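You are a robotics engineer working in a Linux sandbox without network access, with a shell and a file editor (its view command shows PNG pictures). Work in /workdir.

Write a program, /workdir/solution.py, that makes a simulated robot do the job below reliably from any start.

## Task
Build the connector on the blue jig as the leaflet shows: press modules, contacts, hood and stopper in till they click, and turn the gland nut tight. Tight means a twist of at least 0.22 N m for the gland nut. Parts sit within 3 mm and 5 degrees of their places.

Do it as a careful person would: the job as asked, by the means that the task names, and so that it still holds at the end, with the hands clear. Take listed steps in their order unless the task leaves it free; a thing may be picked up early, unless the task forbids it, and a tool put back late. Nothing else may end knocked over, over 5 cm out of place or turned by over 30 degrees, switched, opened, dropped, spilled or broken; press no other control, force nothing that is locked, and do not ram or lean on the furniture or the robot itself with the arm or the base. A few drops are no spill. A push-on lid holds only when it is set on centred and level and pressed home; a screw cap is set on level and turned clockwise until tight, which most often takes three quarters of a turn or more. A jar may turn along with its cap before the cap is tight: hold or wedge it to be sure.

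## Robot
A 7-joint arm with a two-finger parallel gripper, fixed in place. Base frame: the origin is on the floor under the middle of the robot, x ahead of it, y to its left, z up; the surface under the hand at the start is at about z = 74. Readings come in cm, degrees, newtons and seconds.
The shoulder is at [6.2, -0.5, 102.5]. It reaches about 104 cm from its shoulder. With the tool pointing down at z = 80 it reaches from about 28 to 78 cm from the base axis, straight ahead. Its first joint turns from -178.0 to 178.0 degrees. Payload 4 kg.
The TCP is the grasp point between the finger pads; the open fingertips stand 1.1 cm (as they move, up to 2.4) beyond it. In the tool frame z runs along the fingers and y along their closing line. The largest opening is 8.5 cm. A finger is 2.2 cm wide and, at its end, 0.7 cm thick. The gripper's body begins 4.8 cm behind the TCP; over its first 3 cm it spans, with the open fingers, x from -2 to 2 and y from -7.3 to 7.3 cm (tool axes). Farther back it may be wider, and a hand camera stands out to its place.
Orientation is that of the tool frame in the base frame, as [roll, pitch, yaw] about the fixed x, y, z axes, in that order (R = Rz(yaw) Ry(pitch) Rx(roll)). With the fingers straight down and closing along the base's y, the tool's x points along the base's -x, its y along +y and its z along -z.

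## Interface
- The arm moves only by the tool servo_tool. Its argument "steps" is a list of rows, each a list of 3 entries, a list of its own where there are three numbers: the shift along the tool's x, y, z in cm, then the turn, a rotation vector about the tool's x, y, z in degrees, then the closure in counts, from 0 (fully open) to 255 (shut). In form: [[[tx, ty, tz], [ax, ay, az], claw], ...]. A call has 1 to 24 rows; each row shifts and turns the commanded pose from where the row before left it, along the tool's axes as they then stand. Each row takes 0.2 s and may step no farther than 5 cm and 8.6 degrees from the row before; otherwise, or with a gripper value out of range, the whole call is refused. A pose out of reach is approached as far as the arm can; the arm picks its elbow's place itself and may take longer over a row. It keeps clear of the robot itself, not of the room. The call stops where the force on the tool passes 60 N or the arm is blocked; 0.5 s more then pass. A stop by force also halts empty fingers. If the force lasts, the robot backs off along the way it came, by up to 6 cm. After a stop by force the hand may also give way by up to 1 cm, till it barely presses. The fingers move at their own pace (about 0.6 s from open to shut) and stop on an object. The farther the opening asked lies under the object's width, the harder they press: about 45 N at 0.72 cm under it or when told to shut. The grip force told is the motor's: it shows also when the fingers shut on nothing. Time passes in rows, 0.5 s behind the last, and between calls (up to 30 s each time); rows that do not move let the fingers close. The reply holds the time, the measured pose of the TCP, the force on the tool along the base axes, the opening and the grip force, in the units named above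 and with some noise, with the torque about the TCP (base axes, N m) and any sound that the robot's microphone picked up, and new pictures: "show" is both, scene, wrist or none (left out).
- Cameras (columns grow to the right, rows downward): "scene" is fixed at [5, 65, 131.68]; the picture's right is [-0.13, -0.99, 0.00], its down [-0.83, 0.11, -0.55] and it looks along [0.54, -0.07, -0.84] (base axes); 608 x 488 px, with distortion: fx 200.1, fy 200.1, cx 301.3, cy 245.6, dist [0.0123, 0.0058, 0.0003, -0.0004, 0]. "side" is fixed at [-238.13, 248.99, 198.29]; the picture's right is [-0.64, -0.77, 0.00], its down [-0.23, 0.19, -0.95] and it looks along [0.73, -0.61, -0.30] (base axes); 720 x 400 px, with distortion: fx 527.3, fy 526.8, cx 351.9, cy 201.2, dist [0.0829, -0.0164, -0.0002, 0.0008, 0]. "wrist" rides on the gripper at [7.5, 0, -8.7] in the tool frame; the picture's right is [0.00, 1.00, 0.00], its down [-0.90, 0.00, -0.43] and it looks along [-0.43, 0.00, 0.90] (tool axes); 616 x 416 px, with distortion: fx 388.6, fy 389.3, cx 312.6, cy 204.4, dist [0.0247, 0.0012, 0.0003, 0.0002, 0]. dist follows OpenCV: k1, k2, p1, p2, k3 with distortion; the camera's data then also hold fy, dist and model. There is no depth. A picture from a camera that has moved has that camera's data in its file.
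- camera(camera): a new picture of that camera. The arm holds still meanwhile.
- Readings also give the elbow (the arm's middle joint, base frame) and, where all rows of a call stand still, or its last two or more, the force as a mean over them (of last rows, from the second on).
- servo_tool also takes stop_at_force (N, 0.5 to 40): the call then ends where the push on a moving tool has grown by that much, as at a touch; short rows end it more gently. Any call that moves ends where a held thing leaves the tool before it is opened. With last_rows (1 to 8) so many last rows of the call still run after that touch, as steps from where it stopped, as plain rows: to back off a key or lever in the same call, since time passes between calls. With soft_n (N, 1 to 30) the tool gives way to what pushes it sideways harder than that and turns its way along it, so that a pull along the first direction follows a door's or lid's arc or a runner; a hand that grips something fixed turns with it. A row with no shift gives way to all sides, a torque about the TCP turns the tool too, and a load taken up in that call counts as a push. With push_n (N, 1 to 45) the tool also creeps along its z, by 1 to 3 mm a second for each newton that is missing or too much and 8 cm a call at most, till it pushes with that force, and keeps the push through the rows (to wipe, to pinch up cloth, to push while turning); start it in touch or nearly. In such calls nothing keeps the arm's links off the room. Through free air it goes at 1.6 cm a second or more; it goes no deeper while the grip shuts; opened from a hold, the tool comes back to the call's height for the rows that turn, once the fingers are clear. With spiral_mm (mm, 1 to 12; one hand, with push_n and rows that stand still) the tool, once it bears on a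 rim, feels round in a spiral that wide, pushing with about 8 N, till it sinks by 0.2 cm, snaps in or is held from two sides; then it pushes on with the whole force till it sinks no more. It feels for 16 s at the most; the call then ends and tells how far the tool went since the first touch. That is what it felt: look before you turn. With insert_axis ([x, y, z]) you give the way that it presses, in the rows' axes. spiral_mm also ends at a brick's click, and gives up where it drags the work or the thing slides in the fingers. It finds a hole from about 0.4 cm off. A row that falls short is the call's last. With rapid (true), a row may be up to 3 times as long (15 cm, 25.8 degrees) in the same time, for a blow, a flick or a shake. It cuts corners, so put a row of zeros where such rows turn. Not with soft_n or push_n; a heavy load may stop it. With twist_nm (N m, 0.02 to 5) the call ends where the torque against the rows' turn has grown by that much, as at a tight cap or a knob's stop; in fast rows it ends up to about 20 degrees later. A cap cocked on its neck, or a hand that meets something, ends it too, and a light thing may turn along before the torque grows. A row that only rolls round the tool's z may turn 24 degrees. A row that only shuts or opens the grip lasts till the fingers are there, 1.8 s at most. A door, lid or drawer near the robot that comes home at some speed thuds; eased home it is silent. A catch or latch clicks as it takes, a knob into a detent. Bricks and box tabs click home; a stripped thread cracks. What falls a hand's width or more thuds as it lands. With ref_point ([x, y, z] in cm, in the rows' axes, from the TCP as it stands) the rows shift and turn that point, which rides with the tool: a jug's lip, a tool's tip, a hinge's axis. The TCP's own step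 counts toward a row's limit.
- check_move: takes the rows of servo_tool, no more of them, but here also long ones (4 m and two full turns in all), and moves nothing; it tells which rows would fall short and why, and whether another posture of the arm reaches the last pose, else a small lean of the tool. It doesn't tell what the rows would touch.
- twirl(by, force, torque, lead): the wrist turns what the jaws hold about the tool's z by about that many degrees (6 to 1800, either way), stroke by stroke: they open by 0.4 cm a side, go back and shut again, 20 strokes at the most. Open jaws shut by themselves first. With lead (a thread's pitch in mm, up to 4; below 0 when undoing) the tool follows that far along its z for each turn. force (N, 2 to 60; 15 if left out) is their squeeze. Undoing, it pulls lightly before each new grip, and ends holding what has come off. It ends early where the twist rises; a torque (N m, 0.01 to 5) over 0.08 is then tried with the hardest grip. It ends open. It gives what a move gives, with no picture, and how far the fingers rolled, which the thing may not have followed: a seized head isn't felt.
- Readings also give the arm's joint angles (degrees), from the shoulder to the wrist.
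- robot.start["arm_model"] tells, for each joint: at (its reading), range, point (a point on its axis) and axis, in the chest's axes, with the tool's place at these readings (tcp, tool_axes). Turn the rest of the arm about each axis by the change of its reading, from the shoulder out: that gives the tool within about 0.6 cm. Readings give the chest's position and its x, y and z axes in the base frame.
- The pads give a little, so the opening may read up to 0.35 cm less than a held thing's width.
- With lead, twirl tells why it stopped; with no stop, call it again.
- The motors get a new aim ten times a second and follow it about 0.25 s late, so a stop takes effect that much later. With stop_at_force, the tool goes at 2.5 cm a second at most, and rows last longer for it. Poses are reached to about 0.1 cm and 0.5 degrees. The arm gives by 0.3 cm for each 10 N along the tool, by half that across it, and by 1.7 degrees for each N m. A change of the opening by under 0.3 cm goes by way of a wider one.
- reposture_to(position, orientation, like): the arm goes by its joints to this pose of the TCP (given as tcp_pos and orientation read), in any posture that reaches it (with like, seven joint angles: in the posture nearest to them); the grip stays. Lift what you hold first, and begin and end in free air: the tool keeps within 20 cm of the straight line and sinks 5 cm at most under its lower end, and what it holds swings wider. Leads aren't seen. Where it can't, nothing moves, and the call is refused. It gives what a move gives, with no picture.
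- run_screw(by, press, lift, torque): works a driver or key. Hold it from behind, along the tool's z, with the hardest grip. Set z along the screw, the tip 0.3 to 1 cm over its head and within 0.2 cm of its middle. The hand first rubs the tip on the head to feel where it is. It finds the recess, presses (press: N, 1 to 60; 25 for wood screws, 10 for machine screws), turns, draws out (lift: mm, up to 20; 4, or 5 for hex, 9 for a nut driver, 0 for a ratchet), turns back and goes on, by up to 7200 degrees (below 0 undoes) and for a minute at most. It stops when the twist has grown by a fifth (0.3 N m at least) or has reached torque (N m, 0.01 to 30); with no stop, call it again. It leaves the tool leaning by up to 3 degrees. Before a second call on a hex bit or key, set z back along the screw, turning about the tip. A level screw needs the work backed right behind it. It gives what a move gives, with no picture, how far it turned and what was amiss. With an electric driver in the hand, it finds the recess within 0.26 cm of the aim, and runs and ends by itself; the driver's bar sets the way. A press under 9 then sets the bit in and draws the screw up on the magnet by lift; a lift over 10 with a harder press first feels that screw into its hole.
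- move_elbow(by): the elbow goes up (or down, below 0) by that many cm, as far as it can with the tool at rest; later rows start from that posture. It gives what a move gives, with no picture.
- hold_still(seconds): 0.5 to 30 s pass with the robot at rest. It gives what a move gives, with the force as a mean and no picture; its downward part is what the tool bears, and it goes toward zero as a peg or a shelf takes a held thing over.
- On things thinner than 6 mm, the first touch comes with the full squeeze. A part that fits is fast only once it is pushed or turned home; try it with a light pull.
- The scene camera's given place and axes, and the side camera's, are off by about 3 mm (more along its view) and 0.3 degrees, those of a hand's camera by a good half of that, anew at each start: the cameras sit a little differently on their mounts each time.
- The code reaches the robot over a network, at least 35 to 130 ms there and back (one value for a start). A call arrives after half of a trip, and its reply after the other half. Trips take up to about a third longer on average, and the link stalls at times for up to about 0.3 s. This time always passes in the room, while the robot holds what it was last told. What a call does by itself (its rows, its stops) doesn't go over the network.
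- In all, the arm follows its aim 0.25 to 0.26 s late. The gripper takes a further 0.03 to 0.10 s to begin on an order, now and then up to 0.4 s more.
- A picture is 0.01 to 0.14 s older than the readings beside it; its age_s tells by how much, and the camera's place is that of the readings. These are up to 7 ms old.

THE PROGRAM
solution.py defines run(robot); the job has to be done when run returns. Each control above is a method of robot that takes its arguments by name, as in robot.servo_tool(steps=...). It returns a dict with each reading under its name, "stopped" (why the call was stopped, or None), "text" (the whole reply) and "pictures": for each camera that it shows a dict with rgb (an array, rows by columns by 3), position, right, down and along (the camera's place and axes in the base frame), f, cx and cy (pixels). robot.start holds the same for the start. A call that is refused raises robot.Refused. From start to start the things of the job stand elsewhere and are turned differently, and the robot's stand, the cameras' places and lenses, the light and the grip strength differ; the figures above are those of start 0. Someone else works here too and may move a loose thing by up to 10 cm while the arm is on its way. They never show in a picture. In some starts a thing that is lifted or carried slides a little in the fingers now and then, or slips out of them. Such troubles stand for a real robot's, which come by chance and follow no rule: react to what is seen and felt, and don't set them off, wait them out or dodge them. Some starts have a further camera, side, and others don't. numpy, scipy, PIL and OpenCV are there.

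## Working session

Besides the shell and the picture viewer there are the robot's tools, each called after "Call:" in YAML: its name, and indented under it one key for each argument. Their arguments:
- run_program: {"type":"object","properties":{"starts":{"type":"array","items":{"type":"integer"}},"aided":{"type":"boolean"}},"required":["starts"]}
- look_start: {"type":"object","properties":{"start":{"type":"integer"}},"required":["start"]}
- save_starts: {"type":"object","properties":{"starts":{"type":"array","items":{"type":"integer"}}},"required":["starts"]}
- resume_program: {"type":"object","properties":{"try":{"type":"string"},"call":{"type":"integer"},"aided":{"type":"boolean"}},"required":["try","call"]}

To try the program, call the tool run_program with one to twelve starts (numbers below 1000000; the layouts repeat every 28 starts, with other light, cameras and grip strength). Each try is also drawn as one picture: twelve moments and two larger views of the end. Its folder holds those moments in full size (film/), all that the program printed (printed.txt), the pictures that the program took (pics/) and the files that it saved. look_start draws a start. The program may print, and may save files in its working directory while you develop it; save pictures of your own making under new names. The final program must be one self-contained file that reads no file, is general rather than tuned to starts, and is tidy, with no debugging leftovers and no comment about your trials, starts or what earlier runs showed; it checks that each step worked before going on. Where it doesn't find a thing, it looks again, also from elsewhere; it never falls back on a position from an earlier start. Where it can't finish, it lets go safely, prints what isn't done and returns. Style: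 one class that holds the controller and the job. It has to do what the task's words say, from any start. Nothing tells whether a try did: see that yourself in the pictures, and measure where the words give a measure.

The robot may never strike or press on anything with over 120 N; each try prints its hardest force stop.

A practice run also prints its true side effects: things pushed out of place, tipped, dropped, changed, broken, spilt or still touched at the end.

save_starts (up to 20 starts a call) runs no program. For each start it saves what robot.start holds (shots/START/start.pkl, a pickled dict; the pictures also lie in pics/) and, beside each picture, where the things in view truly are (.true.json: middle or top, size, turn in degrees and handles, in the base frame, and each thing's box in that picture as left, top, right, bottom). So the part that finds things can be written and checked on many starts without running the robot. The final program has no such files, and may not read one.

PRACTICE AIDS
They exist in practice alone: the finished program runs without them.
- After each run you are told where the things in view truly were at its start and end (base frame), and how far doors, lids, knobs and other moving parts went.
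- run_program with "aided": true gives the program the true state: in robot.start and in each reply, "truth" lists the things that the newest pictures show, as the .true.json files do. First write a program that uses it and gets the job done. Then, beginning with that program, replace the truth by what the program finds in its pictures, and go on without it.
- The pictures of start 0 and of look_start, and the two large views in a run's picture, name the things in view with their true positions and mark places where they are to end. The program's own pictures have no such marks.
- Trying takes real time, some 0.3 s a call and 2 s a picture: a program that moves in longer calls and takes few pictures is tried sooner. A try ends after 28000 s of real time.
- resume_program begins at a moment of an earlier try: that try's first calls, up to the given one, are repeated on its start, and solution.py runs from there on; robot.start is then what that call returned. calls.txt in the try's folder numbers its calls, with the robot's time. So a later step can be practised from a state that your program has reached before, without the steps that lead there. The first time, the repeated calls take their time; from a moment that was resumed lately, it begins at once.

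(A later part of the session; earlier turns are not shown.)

```bash
cd /workdir && ls && cat build.sh && cat dev_a.py && wc -l src/*.py && cat src/p0_head.py
```

```text
base.py
build.sh
dev.py
dev_a.py
dev_h.py
dev_n.py
dev_probe.py
dev_survey.py
e1.py
ed.py
kin.py
last.py
lib.py
mont.py
off.py
pics
resume.txt
runs
shots
show.py
solution.py
src
start0
t1.py
t10.py
t11.py
t12.py
t13.py
t14.py
t15.py
t16.py
t2.py
t3.py
t4.py
t5.py
t6.py
t7.py
t8.py
t9.py
tmp
vis0.py
x0.py
#!/bin/bash
# build.sh [dev tail file]
cd /workdir; cat src/p0_head.py src/p1_see.py src/p2_move.py $(ls src/p3_job.py 2>/dev/null) > lib.py; cat lib.py $1 > solution.py
def run(robot):
    d=Dev(robot)
    try:
        d.to_do=d.steps(d.take_stock())
        while d.to_do:
            d.check(len(d.to_do)); d.tag=d.to_do[0][0]
            d.do_step(*d.to_do[0]); d.to_do.pop(0)
        d.check(0); d.looks('jig'); print('done')
    except Exception: traceback.print_exc(limit=-2)
    finally: d.save()
  266 src/p0_head.py
  325 src/p1_see.py
  246 src/p2_move.py
  428 src/p3_job.py
 1265 total
"""Builds the modular connector on its jig, as the leaflet shows.

All seeing is done with the wrist camera: parts are found by colour and outline and then fitted to the
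edges in the pictures. Lengths are in cm, angles in degrees, poses are 4 x 4 matrices in the base frame.
"""
from collections import namedtuple
from itertools import permutations, product
from types import SimpleNamespace

import cv2
import numpy as np
from scipy.spatial.transform import Rotation

# A prism is an upright rounded rectangle: middle x, y, half sizes a, b, corner radius, foot and top.
Prism = namedtuple("Prism", "x y a b r z0 z1")
# An outline is what a prism draws in a picture. side: 1 for a body, -1 for an opening in one.
# dark: 1 where the prism is darker than what is round it, -1 where lighter. bevel: radius of its edges.
Outline = namedtuple("Outline", "prism side dark bevel", defaults=(1, 0, 0.0))
# A kind of thing: colour, solids, outlines, spots that show the colour, heights over the table at which
# it may stand, the turn after which it looks the same (0: round), and the grid on which it is sought.
Kind = namedtuple("Kind", "colour solids outlines spots levels period step")
# A way to hold a part: its width there, the lowest the fingertips may be on it, and the tool's turns about it.
Hold = namedtuple("Hold", "width low yaws")
# How a part goes in: its holds (the best first), how far over its seat it may first touch, and from how far over it
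# it stands by itself; whether it clicks; and, for a round one, the tool's turns in which it may be set.
Fitting = namedtuple("Fitting", "holds mouth stands clicks yaws")


def box(a, b, z0, z1, x=0.0, y=0.0, r=0.0):
    return Prism(x, y, a, b, r, z0, z1)


def disc(r, z0, z1, x=0.0, y=0.0):
    return Prism(x, y, r, r, r, z0, z1)


def grid(xs, ys, z):
    return np.array([(x, y, z) for x in xs for y in ys], float)


def ring(r, z):
    turns = np.arange(8) * np.pi / 4
    return np.c_[r * np.cos(turns), r * np.sin(turns), np.full(8, z)]


def module(colour):
    holes = [Outline(disc(0.32, 4.55, 4.55, y=y), dark=1) for y in (-HOLE_Y, HOLE_Y)]
    return Kind(colour, [box(1.42, 1.82, 0, 4.6)], [Outline(box(1.42, 1.82, 0, 4.6), bevel=0.04)] + holes,
                grid((-1, 1), (-1.4, -0.5, 0.5, 1.4), 4.6), (BLOCK_TOP, 0), 180, 0.2)


BLOCK_TOP, RAIL_TOP, JIG_TOP = 2.7, 2.2, 1.4
PIN_X, CELL_PITCH, HOLE_Y, CONTACT_PITCH = 8.1, 3.09, 0.9, 5.2
COLOURS = ("orange", "white", "blue", "green")
KINDS = {
    "jig": Kind("blue",
                [box(10, 4.5, 0, 1.4), box(6, 0.47, 1.4, 1.7, y=-3.87),
                 disc(0.4, 1.4, 2.8, -PIN_X), disc(0.4, 1.4, 2.8, PIN_X)],
                [Outline(box(10, 4.5, 0, 1.4), bevel=0.1), Outline(box(6, 0.47, 1.4, 1.7, y=-3.87), dark=-1)],
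                np.r_[grid((-9, -5, -2, 2, 5, 9), (3.7,), 1.4), grid((-9, -7.5, 7.5, 9), (-3.7, -2.2, 2.2), 1.4)],
                (0,), 360, 0.4),
    "housing": Kind("grey",
                    [box(6.9, 2.7, 0, 2.4, r=0.6), box(6.48, 2.18, 2.4, 3.8), box(9.3, 1.3, 0, 0.5)],
                    [Outline(box(6.19, 1.86, 3.75, 3.75), dark=1),
                     Outline(box(6.9, 2.7, 0, 2.4, r=0.6), bevel=0.1), Outline(box(9.3, 1.3, 0, 0.5))]
                    + [Outline(disc(0.44, 0.5, 0.5, x)) for x in (-PIN_X, PIN_X)],
                    grid((-6, -3, 0, 3, 6), (-2, 2), 3.8), (RAIL_TOP, 0, 0.7), 180, 0.3),
    "gasket": Kind("black",
                   [box(7, 0.28, 0, 0.7, y=y) for y in (-2.52, 2.52)]
                   + [box(0.25, 2.8, 0, 0.7, x) for x in (-6.77, 6.77)],
                   [Outline(box(7.03, 2.81, 0, 0.7, r=0.7), dark=1, bevel=0.15),
                    Outline(box(6.53, 2.25, 0, 0.7, r=0.2), side=-1, dark=-1, bevel=0.15)],
                   np.r_[grid((-6, -3, 0, 3, 6), (-2.53, 2.53), 0.6), grid((-6.78, 6.78), (-1, 1), 0.6)],
                   (RAIL_TOP, 0), 180, 0.25),
    "hood": Kind("grey", [box(6.9, 2.65, 0, 6.3, r=0.6), disc(1.25, 6.3, 8.05)],
                 [Outline(box(6.9, 2.65, 0, 6.3, r=0.6), bevel=0.3), Outline(disc(0.89, 8.0, 8.0), dark=1),
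                  Outline(disc(1.25, 6.3, 8.05))],
                 grid((-6, -4.5, -3, 3, 4.5, 6), (-2, 0, 2), 6.3), (RAIL_TOP, 0, 0.7), 180, 0.35),
    "contact": Kind("gold", [disc(0.5, 2.2, 4.4), disc(0.27, 0, 2.2)],
                    [Outline(disc(0.5, 2.2, 4.4), bevel=0.08), Outline(disc(0.335, 4.4, 4.4), dark=1),
                     Outline(disc(0.27, 0, 2.2))],
                    ring(0.43, 4.38), (BLOCK_TOP - 2.2,), 0, 0.08),
    "grommet": Kind("black", [disc(0.85, 0, 2.7)], [Outline(disc(0.85, 0, 2.7), dark=1, bevel=0.08)],
                    ring(0.6, 2.7), (BLOCK_TOP, 0), 0, 0.15),
    "nut": Kind("grey", [disc(1.65, 0, 2.6)],
                [Outline(disc(1.62, 0, 2.6), bevel=0.1), Outline(disc(0.5, 2.52, 2.52), dark=1)],
                ring(1.1, 2.6), (BLOCK_TOP, 0), 0, 0.15),
    "stopper": Kind("red", [disc(0.88, 1.55, 2.6), disc(0.39, 0, 1.55)],
                    [Outline(disc(0.88, 1.55, 2.6), bevel=0.1), Outline(disc(0.39, 0, 1.55))],
                    ring(0.3, 2.6), (0, BLOCK_TOP), 0, 0.15),
    "block": Kind("wood", [box(10.5, 10.5, 0, BLOCK_TOP)], [Outline(box(10.5, 10.5, 0, BLOCK_TOP), bevel=0.1)],
                  grid((-9.5, -5, 0, 5, 9.5), (-9.5, -5, 0, 5, 9.5), BLOCK_TOP), (0,), 90, 0.5),
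    "rest": Kind("wood", [box(10.5, 11.8, 0, 1)] + [box(0.6, 11.8, 1, RAIL_TOP, x) for x in (-4, 4)],
                 [Outline(box(10.5, 11.8, 0, 1), bevel=0.05)],
                 grid((-9.8, -5, 0, 5, 9.8), (-11, -4.3, 4.3, 11), 1), (0,), 180, 0.5),
    **{colour: module(colour) for colour in COLOURS},
}
# The leaflet's own frame lies in its sheet, with the origin in the middle of the bottom edge.
SHEET_WIDTH, SHEET_HEIGHT, SHEET_SLOPE = 42.0, 29.7, 59.4
KINDS["leaflet"] = Kind("paper", [box(SHEET_WIDTH / 2, 1.9, -min(1.73 * y + 1.5, 23 - 0.58 * y), 0, y=y)
                                  for y in np.linspace(1.9, SHEET_HEIGHT - 1.9, 8)],
                        [Outline(box(SHEET_WIDTH / 2, SHEET_HEIGHT / 2, 0, 0, y=SHEET_HEIGHT / 2), dark=-1)],
                        grid(np.linspace(-19.5, 19.5, 8), (0.4, 5, 11, 17, 23, 28.5), 0), (1.0,), 360, 0.8)

MODULE_SPOTS = ((13.5, 23.7), (14.5, 23.3), (15.5, 22.9), (16.5, 22.5))  # in the leaflet's fourth picture

ENDS, SIDES, ROUND = (0, 180), (90, 270), range(0, 360, 15)
LEANS = (0, 8, -8, 16, -16, 24, -24, 31, -31, 38)
FITTINGS = {
    "housing": Fitting([Hold(4.36, 2.55, ENDS), Hold(5.4, 0.9, ENDS)], 1.4, 0.3, False, None),
    "gasket": Fitting([Hold(5.62, -0.7, ENDS), Hold(5.62, 0.2, ENDS)], 1.4, 0.8, False, None),
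    "contact": Fitting([Hold(1.0, 2.45, ROUND), Hold(1.0, 3.2, ROUND)], 2.2, 1.0, True, SIDES),
    "hood": Fitting([Hold(5.3, 3.0, ENDS), Hold(5.3, 4.2, ENDS), Hold(2.5, 6.5, ROUND)], 2.1, 0.3, True, None),
    "grommet": Fitting([Hold(1.7, 0.9, ROUND), Hold(1.7, 1.8, ROUND)], 1.6, 0.95, False, ROUND),
    "nut": Fitting([Hold(3.45, 0.4, ROUND)], 1.6, 0.25, False, ROUND),
    "stopper": Fitting([Hold(1.8, 1.1, ROUND), Hold(1.8, 1.7, ROUND)], 1.55, 0.8, True, ROUND),
    **{colour: Fitting([Hold(3.64, 2.2, ENDS), Hold(2.84, 2.8, SIDES), Hold(3.64, 3.4, ENDS)], 3.2, 2.1, True, None)
       for colour in COLOURS},
}
NUT_TRAVEL, NUT_TWIST = 0.3, 0.3  # down its thread, and in N m

# Colours as ranges of hue, saturation, and brightness next to the table's.
SHADES = {
    "yellow": ((40, 75), (0.22, 0.6), (0, 9)), "table": ((41, 60), (0.28, 0.55), (0, 9)),
    "wood": ((18, 40), (0.28, 0.6), (0.25, 9)), "orange": ((10, 32), (0.58, 1), (0.4, 9)),
    "gold": ((15, 70), (0.12, 1), (0.2, 9)),
    "red": ((-20, 12), (0.5, 1), (0.3, 9)), "green": ((105, 170), (0.3, 1), (0.2, 9)),
    "blue": ((205, 250), (0.33, 1), (0.2, 9)), "grey": ((-999, 999), (0, 0.3), (0.38, 9)),
    "white": ((-999, 999), (0, 0.2), (0.7, 9)), "paper": ((-999, 999), (0, 0.2), (0.6, 9)),
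    "black": ((-999, 999), (0, 0.45), (0, 0.45)),
}
ALIKE = {"grey": ("grey", "white"), "white": ("grey", "white")}
TABLE_TINT = np.array([1.0, 0.926, 0.61])


def shift(x=0.0, y=0.0, z=0.0):
    pose = np.eye(4)
    pose[:3, 3] = x, y, z
    return pose


def turn(x=0.0, y=0.0, z=0.0):
    """The pose that turns by a rotation vector."""
    pose = np.eye(4)
    pose[:3, :3] = cv2.Rodrigues(np.radians([x, y, z]))[0]
    return pose


def turn_of(pose):
    return Rotation.from_matrix(pose[:3, :3]).as_rotvec(degrees=True)


def nudge(six):
    return shift(*six[:3]) @ turn(*six[3:])


def carry(pose, points):
    return points @ pose[:3, :3].T + pose[:3, 3]


def heading(vector):
    return np.degrees(np.arctan2(vector[1], vector[0]))


def wrap(angle, period=360):
    return (angle + period / 2) % period - period / 2


def unit(vectors):
    return vectors / np.maximum(np.linalg.norm(vectors, axis=-1, keepdims=True), 1e-9)


def apart(a, b):
    return np.linalg.norm(a[:3, 3] - b[:3, 3])


def distance(prism, points):
    """Signed distance of points, given in the prism's frame, from its surface."""
    u = np.abs(points[..., 0] - prism.x) - prism.a + prism.r
    v = np.abs(points[..., 1] - prism.y) - prism.b + prism.r
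    flat = np.hypot(np.maximum(u, 0), np.maximum(v, 0)) + np.minimum(np.maximum(u, v), 0) - prism.r
    high = np.maximum(prism.z0 - points[..., 2], points[..., 2] - prism.z1)
    return np.hypot(np.maximum(flat, 0), np.maximum(high, 0)) + np.minimum(np.maximum(flat, high), 0)


def corners(prism):
    return np.array(list(product((prism.x - prism.a, prism.x + prism.a), (prism.y - prism.b, prism.y + prism.b),
                                 (prism.z0, prism.z1))))


def border(prism, gap):
    """Points round a prism, about gap apart and at height 0, with their outward normals."""
    a, b, r = prism.a - prism.r, prism.b - prism.r, prism.r
    if a + b < 1e-6:
        turns = np.linspace(0, 2 * np.pi, int(np.clip(9 * r / gap, 12, 28)), endpoint=False)
        normals = np.c_[np.cos(turns), np.sin(turns), 0 * turns]
        return r * normals + (prism.x, prism.y, 0), normals
    points, normals = [], []
    for sign in (-1, 1):
        for half, across, (i, j) in ((a, prism.b, (0, 1)), (b, prism.a, (1, 0))):
            count = int(np.clip(2 * half / gap, 3, 22))
            side, normal = np.zeros((2, count, 3))
            side[:, i] = ((np.arange(count) + 0.5) * 2 / count - 1) * half
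            side[:, j], normal[:, j] = sign * across, sign
            points.append(side)
            normals.append(normal)
    return np.concatenate(points) + (prism.x, prism.y, 0), np.concatenate(normals)


def top(kind):
    return max(prism.z1 for prism in kind.solids)


def is_big(kind):
    return kind.spots.max() > 5


def joined(kind, part, seat):
    """A kind with a part added at a seat."""
    def moved(prism):
        return prism._replace(x=prism.x + seat[0], y=prism.y + seat[1], z0=prism.z0 + seat[2], z1=prism.z1 + seat[2])
    return kind._replace(solids=kind.solids + [moved(prism) for prism in part.solids],
                         outlines=kind.outlines + [o._replace(prism=moved(o.prism)) for o in part.outlines])


def sort_of(name):
    return name.split()[0]


def fingertip(opening):
    """How far the fingertips stand beyond the TCP."""
    return np.sqrt(5.715 ** 2 - (opening / 2 - 0.6) ** 2) - 3.32


inverse = np.linalg.inv
DOWN = np.diag([1.0, -1, -1, 1])
CAMERA = shift(7.5, 0, -8.7) @ turn(y=-25.46) @ turn(z=90)
MAST_AZIMUTH = 84.0  # farther left, a raised arm meets the robot's own mast


class Trouble(Exception):
    """A step did not work out."""


class ConnectorBuilder:
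    """The controller and the job."""

    def __init__(self, robot):
        self.robot = robot
        self.arm = robot.start["arm_model"]
        self.chest = shift(*robot.start["chest position"])
        self.chest[:3, :3] = np.array(robot.start["chest axes"]).T
        self.shoulder = carry(self.chest, np.array(self.arm["point"][0]))
        self.mount = CAMERA
        self.balance = np.ones(3)
        self.table_z = 74.0
        self.table = None
        self.room = []
        self.things = {}
        self.kinds = dict(KINDS)
        self.to_do = []
        self.held = None
        self.claw = 0
        self.clicked = False
        self.take(robot.start)
```

```bash
cd /workdir && cat src/p3_job.py
```

```text
    def look_at(self, point, far=24, swing=0, slant=0):
        """A picture of a point: from about that far, swung round the upright and slanted away from the robot."""
        wishes = product((0, 6, 14), range(-120, 121, 30), range(-20, 41, 10))
        for more, yaw, tilt in sorted(wishes, key=lambda w: w[0] / 6 + abs(w[1] - swing) / 50 + abs(w[2] - slant) / 14):
            eye = shift(*point) @ turn(z=self.azimuth(point)) @ turn(y=-tilt) @ shift(z=far + more)
            pose = eye @ turn(z=yaw) @ turn(y=-20) @ DOWN @ shift(*-self.mount[:3, 3])
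            sight = np.linspace(point, eye[:3, 3], 20)[3:]
            if (self.solve(pose) is not None and self.clearance([pose], 8.5, load=self.held) > 3
                    and self.gap(self.bodies(set(self.things) - {"leaflet"}), sight).min() > 1):
                self.travel(pose)
                return self.snap()
        raise Trouble("no place to look from")

    def middle(self, name):
        thing = self.things[name]
        return carry(thing.pose, np.array([0, 0, thing.kind.spots[0, 2]]))

    def looks(self, name):
        """Near pictures of a thing where it is taken to be; of a big one from two sides."""
        wishes = [(27, -50, 20), (27, 50, -10)] if is_big(self.things[name].kind) else [(22, 0, 0)]
        return [self.look_at(self.middle(name), *wish) for wish in wishes]

    def locate(self, name):
        """Finds a thing afresh: where it last was, else round there, else all over the table."""
        for stage in range(3):
            if stage == 0 and name in self.things:
                point, views = self.middle(name), self.looks(name)
                found = self.find(views, name, point, 14)
                if found and np.linalg.norm(self.middle(name) - point) < 3:
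                    return views
            elif stage == 1 and name in self.things:
                found = self.find([self.look_at(point, 38, swing, 15) for swing in (60, -60)], name, point, 16)
            else:
                found = stage == 2 and self.find(self.sweep(), name)
            if found:
                views = self.looks(name)
                if self.find(views, name, self.middle(name), 4):
                    return views
        self.things.pop(name, None)
        raise Trouble(f"the {name} is not to be found")

    def take_stock(self):
        """Finds the things on the table and sets the camera's place on the hand right."""
        views = self.sweep()
        for name in ("leaflet", "jig"):
            if not self.find(views, name) and not self.find(self.sweep(), name):
                raise Trouble(f"the {name} is not to be found")
        self.find_parts(views)
        self.calibrate()
        for name in set(self.things) - {"jig"}:
            thing = self.things[name]
            thing.pose = self.refine(self.showing(views, thing.kind, thing.pose), name, thing.pose, self.bodies([name]))[0]
        return self.read_leaflet(views)

    def find_parts(self, views):
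        """Seeks the parts, and the wooden stands where the parts that belong on them are."""
        for stand, names in (("rest", ("hood", "housing", "gasket")), ("block", COLOURS)):
            places = [self.middle(name) for name in names if self.find(views, name)]
            if places:
                self.find(views, stand, np.median(places, axis=0), 14)
        for name in ("nut", "grommet", "stopper"):
            self.find(views, name)

    def calibrate(self):
        """Fits the jig and the camera's place on the hand together, in pictures from all round."""
        for _ in range(3):
            wishes = (27, -90, 0), (21, 0, 30), (20, 0, -20), (27, 90, 0)
            views = [self.look_at(self.middle("jig"), *wish) for wish in wishes]
            jig, mount = self.things["jig"], self.mount
            result = self.fit(views, [(jig.kind, jig.pose)], (1, 1, 0.04, 0, 0, 5), self.bodies(["jig"]),
                              (18, 12, 8, 5, 3, 2, 2), mount_spread=(0.3, 0.3, 0.4, 0.3, 0.3, 0.3))
            if result.match > 0.7:
                jig.pose = result.motion @ jig.pose
                self.table_z = self.table[2, 3] = jig.pose[2, 3]
                return
            self.mount = mount
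            self.locate("jig")
        raise Trouble("the jig cannot be measured")

    def read_leaflet(self, views):
        """The order of the modules in the leaflet's fourth picture, from the jig's -x end."""
        sheet = self.things["leaflet"].pose
        patch = grid((-0.2, 0, 0.2), (-0.25, 0, 0.25), 0)
        spots = np.c_[MODULE_SPOTS, np.zeros(4)][:, None] + patch
        for attempt in range(3):
            best = 0, None
            for view, offset in product(views, grid(np.arange(-0.4, 0.5, 0.2), np.arange(-0.8, 0.9, 0.2), 0)):
                pixels = self.project(view, carry(sheet, spots + offset))
                share = {colour: self.lookup(self.shade(view, ALIKE.get(colour, (colour,))[0]), pixels).mean(1)
                         for colour in COLOURS}
                for order in permutations(COLOURS):
                    best = max(best, (np.prod([share[colour][k] for k, colour in enumerate(order)]), order), key=lambda b: b[0])
            if best[0] > 0.3:
                return best[1]
            views = [self.look_at(carry(sheet, spots[1, 4]), 28, 30 * attempt, 40)]
        raise Trouble("the leaflet cannot be read")

    def find_contacts(self):
        """Notes down the contacts that stand in the block's holes."""
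        views = self.locate("block")
        for name in [name for name in self.things if sort_of(name) == "contact"]:
            del self.things[name]
        kind, line = KINDS["contact"], (np.arange(4) - 1.5) * CONTACT_PITCH
        for k, hole in enumerate(grid(line, line, kind.levels[0])):
            pose, others = self.things["block"].pose @ shift(*hole), self.bodies()
            result = self.fit(views, [(kind, pose)], (0.3, 0.3, 0, 0, 0, 0), others)
            if result.match > 0.5 and result.share > 0.45:
                self.things[f"contact {k}"] = SimpleNamespace(kind=kind, pose=result.motion @ pose)

    # ---------------------------------------------------------------- handling parts

    def plan(self, name, seat):
        """Chooses how to hold a part, so that it can be both taken where it is and set on its seat."""
        fitting, part = FITTINGS[sort_of(name)], self.things[name].pose
        away = self.azimuth(part[:3, 3]) - heading(part[:3, 0])
        wishes = [(rank * 2 + abs(lean) / 8 + abs(wrap(yaw - away)) / 200, hold, lean, yaw)
                  for rank, hold in enumerate(fitting.holds) for lean in LEANS for yaw in hold.yaws]
        best = None
        for cost, hold, lean, yaw in sorted(wishes, key=lambda wish: wish[0]):
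            if best and cost >= best.cost - 0.3:
                break
            hand = (shift(z=hold.low + 1.1 * abs(np.sin(np.radians(lean)))) @ turn(z=yaw) @ turn(y=-lean) @ DOWN
                    @ shift(z=-fingertip(hold.width)))
            poses = [shift(z=z) @ part @ hand for z in (0, 1, 2, 3.5)]
            if any(self.solve(pose) is None for pose in poses[::3]):
                continue
            room = self.clearance(poses, hold.width + 1.4, [name])
            if room < 0.15:
                continue
            option = SimpleNamespace(name=name, kind=self.things[name].kind, hold=hold, yaw=yaw, hand=hand,
                                     grip=inverse(hand))
            setting = self.plan_setting(option, seat)
            if setting:
                beside = self.clearance(poses, hold.width + 1.4, [name, "block", "rest"])
                option.cost = cost + 2 * max(0, 1 - beside) + setting.cost
                best = option if not best or option.cost < best.cost else best
        if not best:
            raise Trouble(f"no way to hold the {name}")
        return best

    def plan_setting(self, load, seat):
        """The best turn for a held part on its seat, and how far short of the seat the fingers have to stop."""
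        fitting = FITTINGS[sort_of(load.name)]
        options = []
        for yaw in [yaw - load.yaw for yaw in fitting.yaws] if fitting.yaws else ENDS:
            pose = self.things["jig"].pose @ shift(*seat) @ turn(z=yaw) @ load.hand
            roll = wrap(heading(pose[:3, 1]) + 90 - self.azimuth(pose[:3, 3]))
            backdrop = carry(inverse(self.table), pose[:3, 3] - 1.1 * (seat[2] + 7) * pose[:3, 0])
            dark = load.kind.colour == "black" and np.any(np.abs(backdrop[:2]) > self.table_size / 2)
            options.append((abs(roll) / 200 + 0.5 * dark, yaw, pose))
        best, others = None, set(self.things) - {"jig"}
        for cost, yaw, pose in sorted(options, key=lambda option: option[0]):
            above = shift(z=fitting.mouth + 3) @ pose
            if (best and cost >= best.cost) or self.solve(pose) is None or self.solve(above) is None:
                continue
            room = self.clearance([pose, above], load.hold.width + 1, [load.name, "jig"])
            short = next((z for z in np.arange(-0.7, fitting.stands + 0.01, 0.1)
                          if self.clearance([shift(z=z) @ pose], load.hold.width + 0.7, others) > 0.04), None)
            if room > 0.5 and short is not None:
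                cost += max(0, short - 1.2) + max(0, 2.5 - room)
                if not best or cost < best.cost:
                    best = SimpleNamespace(cost=cost, yaw=yaw, short=short)
        return best

    def track(self, name, views, spread=0.4):
        """Fits a thing to new pictures where it is taken to be. Returns whether it is there."""
        thing, others = self.things[name], self.bodies([name])
        leans = 1.5 * (thing.pose[2, 2] < 0.9995)
        result = self.fit(views, [(thing.kind, thing.pose)],
                          (spread, spread, 0.1 * leans, leans, leans, 3 if thing.kind.period else 0), others,
                          (14, 9, 5, 3, 2))
        pose = result.motion @ thing.pose
        if result.match < 0.5 or self.colour_share(views, thing.kind, pose, others) < 0.5:
            return False
        thing.pose = pose
        return True

    def pick(self, name, seat):
        """Takes a part up."""
        if name not in self.things or name in ("housing", "hood"):
            self.locate(name)
        for _ in range(3):
            load = self.plan(name, seat)
            depth = top(load.kind) - load.hold.low
            self.open_to(min(load.hold.width + 1.4, 8.5), move=False)
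            self.travel(self.raised(self.things[name].pose @ load.hand, 0, 0, depth + 2.5 + 2 * is_big(load.kind)))
            if self.track(name, [self.snap()]):
                break
            self.locate(name)
        else:
            raise Trouble(f"the {name} cannot be measured")
        goal = self.things[name].pose @ load.hand
        self.sink(goal, (depth + 0.6,), slack=0.2)
        if self.lower(goal[2, 3] + 0.1, 6, 0.35):
            raise Trouble(f"the fingers touched something beside the {name}")
        self.sink(goal, (), slack=0.12)
        miss = inverse(self.tool) @ goal
        self.open_to(0)
        if abs(self.reading["grip_width"] - load.hold.width) > 0.4:
            raise Trouble(f"the fingers did not shut on the {name}")
        load.grip = load.taken = shift(miss[0, 3], 0, miss[2, 3]) @ turn(y=turn_of(miss)[1]) @ inverse(load.hand)
        load.origin = self.things.pop(name).pose
        self.held = load
        self.lift(3.2)

    def holds(self):
        return self.reading["grip_width"] > 0.7 * self.held.hold.width - 0.2

    def check_hold(self):
        """Takes a picture and measures how the part lies in the fingers, where it may have slid down and swung."""
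        load = self.held
        if not self.holds():
            raise Trouble(f"the {load.name} has left the fingers")
        view = self.snap()
        frame, best = self.tool @ shift(z=1), (0.5, self.tool @ load.taken)
        for drop, swing in [(0, 0), *product((0.4, 0.8, 1.2, 1.6), (0, -6, 6))]:
            pose = shift(z=-drop) @ frame @ turn(y=swing) @ inverse(frame) @ self.tool @ load.taken
            result = self.fit([view], [(load.kind, pose)], (0.05, 0.05, 0.3, 0, 3 if drop else 1, 0), [],
                              in_hand=True, frame=frame)
            best = max(best, (result.match - 0.1 * bool(drop), result.motion @ pose), key=lambda pair: pair[0])
            if best[0] > 0.8:
                break
        load.grip = inverse(self.tool) @ best[1]
        self.last = best[0], drop, (inverse(load.grip) @ load.taken)[:3, 3].round(2)
        return view

    def measure_assembly(self, view, hover):
        """Measures the assembly past the part in the hand, from where that hides it least."""
        jig = self.things["jig"]

        def shown(pose):
            trial = SimpleNamespace(**{**vars(view), "tool": pose})
            points, _, outward, _ = self.contour(trial, jig.kind, jig.pose)
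            return self.in_sight(trial, points + 0.06 * outward, self.bodies(), view.free).sum()

        if not is_big(self.held.kind) and self.track("jig", [view], 0.3):
            return True
        poses = [shift(*hover[:3, 1] * side + (0, 0, up)) @ hover
                 for side, up in ((8, 1), (-8, 1), (11, 6), (-11, 6), (7, 12), (-7, 12))]
        poses = [pose for pose in poses if self.solve(pose) is not None
                 and self.clearance([pose], self.reading["grip_width"], load=self.held) > 1.5]
        for pose in sorted(poses, key=lambda pose: apart(pose, hover) - shown(pose) / 3)[:2]:
            self.travel(pose)
            if self.track("jig", [self.snap()], 0.3):
                return True
        return False

    def bring(self, seat):
        """Carries the held part over its seat and measures both. Returns the plan for setting it."""
        load, fitting = self.held, FITTINGS[sort_of(self.held.name)]
        for _ in range(3):
            setting = self.plan_setting(load, seat)
            if not setting:
                raise Trouble(f"no way to set the {load.name}")
            height = max(fitting.mouth, top(self.kinds["jig"]) - seat[2]) + 2.5
            hover = shift(z=height) @ self.seated(seat, setting.yaw)
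            self.travel(hover)
            if self.measure_assembly(self.check_hold(), hover):
                if apart(self.tool, hover) > 2:
                    self.travel(hover)
                    self.check_hold()
                return setting
            self.locate("jig")
        raise Trouble("the assembly cannot be measured")

    def seated(self, seat, yaw):
        """The tool's pose when the held part is on its seat."""
        return self.things["jig"].pose @ shift(*seat) @ turn(z=yaw) @ inverse(self.held.grip)

    def let_go(self):
        load = self.held
        self.open_to(load.hold.width + 0.7)
        self.things[load.name] = SimpleNamespace(kind=load.kind, pose=self.tool @ load.grip)
        self.held = None

    def insert(self, seat):
        """Sets the held part in, as far as the fingers can follow it, and lets go of it."""
        load, fitting = self.held, FITTINGS[sort_of(self.held.name)]
        setting = self.bring(seat)
        goal = self.seated(seat, setting.yaw)
        unslid = (self.things["jig"].pose @ shift(*seat) @ load.hand)[2, 3]
        force = 16 if fitting.clicks else 8
        self.sink(goal, (fitting.mouth + 1.1, fitting.mouth + 0.45), load.grip[:3, 3])
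        self.clicked = False
        touched = self.lower(unslid + setting.short + 0.15, force, 0.22)
        if touched and not self.clicked and self.tool[2, 3] - goal[2, 3] > fitting.stands + 0.15:
            self.send([self.tool] * 8, push_n=force, insert_axis=(-self.tool[2, :3]).tolist(), spiral_mm=4)
            if not self.clicked and self.tool[2, 3] - goal[2, 3] > fitting.stands + 0.5:
                raise Trouble(f"the {load.name} does not go in")
        self.let_go()

    def hand_over(self, point, opening, roll=0):
        """The upright tool's pose with its fingertips at a point; roll is counted from the arm's own direction."""
        return shift(*point) @ turn(z=self.azimuth(point) + roll) @ DOWN @ shift(z=-fingertip(opening))

    def press(self, name, seat, force):
        """Presses a part down with the shut fingers. Returns how far it is still over its seat."""
        part = self.things[name]
        crown = carry(self.things["jig"].pose, np.add(seat, (0, 0, top(part.kind))))
        goal = self.hand_over(crown, 0, heading(self.tool[:3, 1]) + 90 - self.azimuth(crown))
        start = max(part.pose[2, 3] + top(part.kind) - crown[2], 0) + 0.9
        self.lift(goal[2, 3] + start + 0.3 - self.tool[2, 3])
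        self.open_to(0)
        self.sink(goal, (start,), slack=0.15)
        self.lower(goal[2, 3] - 1.2, force, 0.2)
        left = self.tool[2, 3] - goal[2, 3]
        part.pose = self.things["jig"].pose @ shift(*seat) @ shift(z=left)
        self.lift(2)
        return left

    def lies_on(self, name, seat):
        """Looks from above whether a big part lies on its seat."""
        part = self.things[name]
        self.lift(4)
        self.open_to(8.5, move=False)
        self.lift(3)
        views = [self.snap()]
        part.pose = self.things["jig"].pose @ shift(*seat)
        self.track("jig", views, 0.3)
        pose = self.things["jig"].pose @ shift(*seat)
        result = self.fit(views, [(part.kind, pose)], (0.1, 0.1, 0.5, 4, 4, 1), self.bodies([name]), (16, 10, 6, 3, 2))
        part.pose = result.motion @ pose
        return result.match > 0.5 and np.linalg.norm(result.change[:3]) < 0.28 and np.linalg.norm(result.change[3:]) < 3

    def tighten(self, seat):
        """Turns the nut clockwise, stroke by stroke, till it has twice stood up to the twist asked for."""
        hold = FITTINGS["nut"].holds[0]
        point = carry(self.things["jig"].pose, np.add(seat, (0, 0, hold.low)))
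        for first, count in ((96, 24), (130, 12), (-34, 12)):
            stroke = [self.hand_over(point, hold.width, first - 8 * k) for k in range(count + 1)]
            if self.clearance(stroke, hold.width + 1.2, ["jig", "nut"]) > 1:
                break
        else:
            raise Trouble("no room to turn the nut")
        if self.tool[2, 2] > -0.995:
            self.lift(3.5)
            self.travel(shift(z=3.5) @ stroke[0])
        turned = 0
        for _ in range(60 // (count // 4)):
            self.open_to(hold.width + 1.2, move=False)
            self.roll_to(stroke[0])
            self.open_to(0)
            if abs(self.reading["grip_width"] - hold.width) > 0.4:
                raise Trouble("the fingers did not shut on the nut")
            resists = self.send(stroke[1:], push_n=8, twist_nm=0.4 * NUT_TWIST)
            turned += (heading(stroke[0][:3, 1]) - heading(self.tool[:3, 1]) + 20) % 360 - 20
            self.open_to(hold.width + 1.2)
            if resists and self.twist(stroke[0], hold) and self.twist(stroke[0], hold):
                self.lift(3.5)
                return turned
        raise Trouble("the nut does not get tight")

    def roll_to(self, pose):
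        """Rolls the open hand about its own axis, the way that keeps the wrist in its range, and comes to a pose."""
        rolls = [wrap(heading(tool[:3, 1]) + 90 - self.azimuth(pose[:3, 3])) for tool in (self.tool, pose)]
        turns = np.linspace(rolls[0] - rolls[1], 0, int(abs(rolls[0] - rolls[1]) / 22) + 2)
        self.line(pose @ turn(z=-turns[0]))
        if self.send([self.tool @ turn(z=turns[0] - angle) for angle in turns[1:]]):
            raise Trouble("stopped while turning back: " + self.reading["stopped"])
        self.sink(pose, (), slack=0.1)

    def twist(self, pose, hold):
        """Takes a fresh grip on the nut and turns it slowly. Returns whether the twist rose to what is asked."""
        self.roll_to(pose)
        self.open_to(0)
        stopped = self.send([self.tool @ turn(z=2 * k) for k in range(1, 25)], push_n=8, twist_nm=NUT_TWIST)
        self.open_to(hold.width + 1.2)
        return bool(stopped) and "torque" in stopped

    def make_fast(self, name, seat):
        """Brings a part that stands in its place home, and checks that it is."""
        if name == "nut":
            self.tighten(seat)
            seat = np.subtract(seat, (0, 0, NUT_TRAVEL))
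            home = abs(self.press(name, seat, 6)) < 0.25
        elif name == "grommet":
            home = abs(self.press(name, seat, 10)) < 0.25
        elif not FITTINGS[sort_of(name)].clicks:
            home = self.lies_on(name, seat)
        elif self.clicked:
            self.lift(top(self.things[name].kind) + 0.5)
            home = True
        else:
            home = any(abs(self.press(name, seat, force)) < 0.4 and self.clicked for force in (22, 35))
        if not home:
            raise Trouble(f"the {name} is not home")
        self.kinds["jig"] = self.things["jig"].kind = joined(self.kinds["jig"], self.things.pop(name).kind, seat)

    # ---------------------------------------------------------------- the job

    def steps(self, order):
        """The leaflet's steps as parts and their seats in the jig's frame."""
        cells = [(k - 1.5) * CELL_PITCH for k in range(4)]
        return [("housing", (0, 0, JIG_TOP)), ("gasket", (0, 0, 3.8)),
                *((colour, (x, 0, 2.0)) for colour, x in zip(order, cells)),
                *(("contact", (x, y, 4.4)) for x in cells for y in (-HOLE_Y, HOLE_Y)),
                ("hood", (0, 0, 4.5)), ("grommet", (0, 0, 10.95)), ("nut", (0, 0, 12.1)), ("stopper", (0, 0, 12.85))]

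    def next_contact(self):
        if not any(sort_of(name) == "contact" for name in self.things):
            self.find_contacts()
        names = [name for name in self.things if sort_of(name) == "contact"]
        if not names:
            raise Trouble("no contact is to be found")
        return min(names, key=lambda name: apart(self.things[name].pose, self.things["jig"].pose))

    def do_step(self, sort, seat):
        """Takes a part, sets it on its seat and makes it fast; tries anew where that goes wrong."""
        for _ in range(4):
            try:
                name = self.held.name if self.held else self.next_contact() if sort == "contact" else sort
                if not self.held:
                    self.pick(name, seat)
                self.insert(seat)
                self.make_fast(name, seat)
                return
            except Trouble as trouble:
                print(f"Trying again: {trouble}")
                self.back_off()
        raise Trouble(f"the {sort} could not be fitted")

    def back_off(self):
        """Draws the hand up after a mishap, with the part if it still has it."""
        if self.held and not self.holds():
            self.let_go()
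        elif not self.held and self.claw == 255 and self.reading["grip_width"] > 0.3:
            self.open_to(min(self.reading["grip_width"] + 1, 8.5))
        self.line(shift(z=np.clip(14 - self.height(self.tool), 0, 5)) @ self.tool, 1.0)
```

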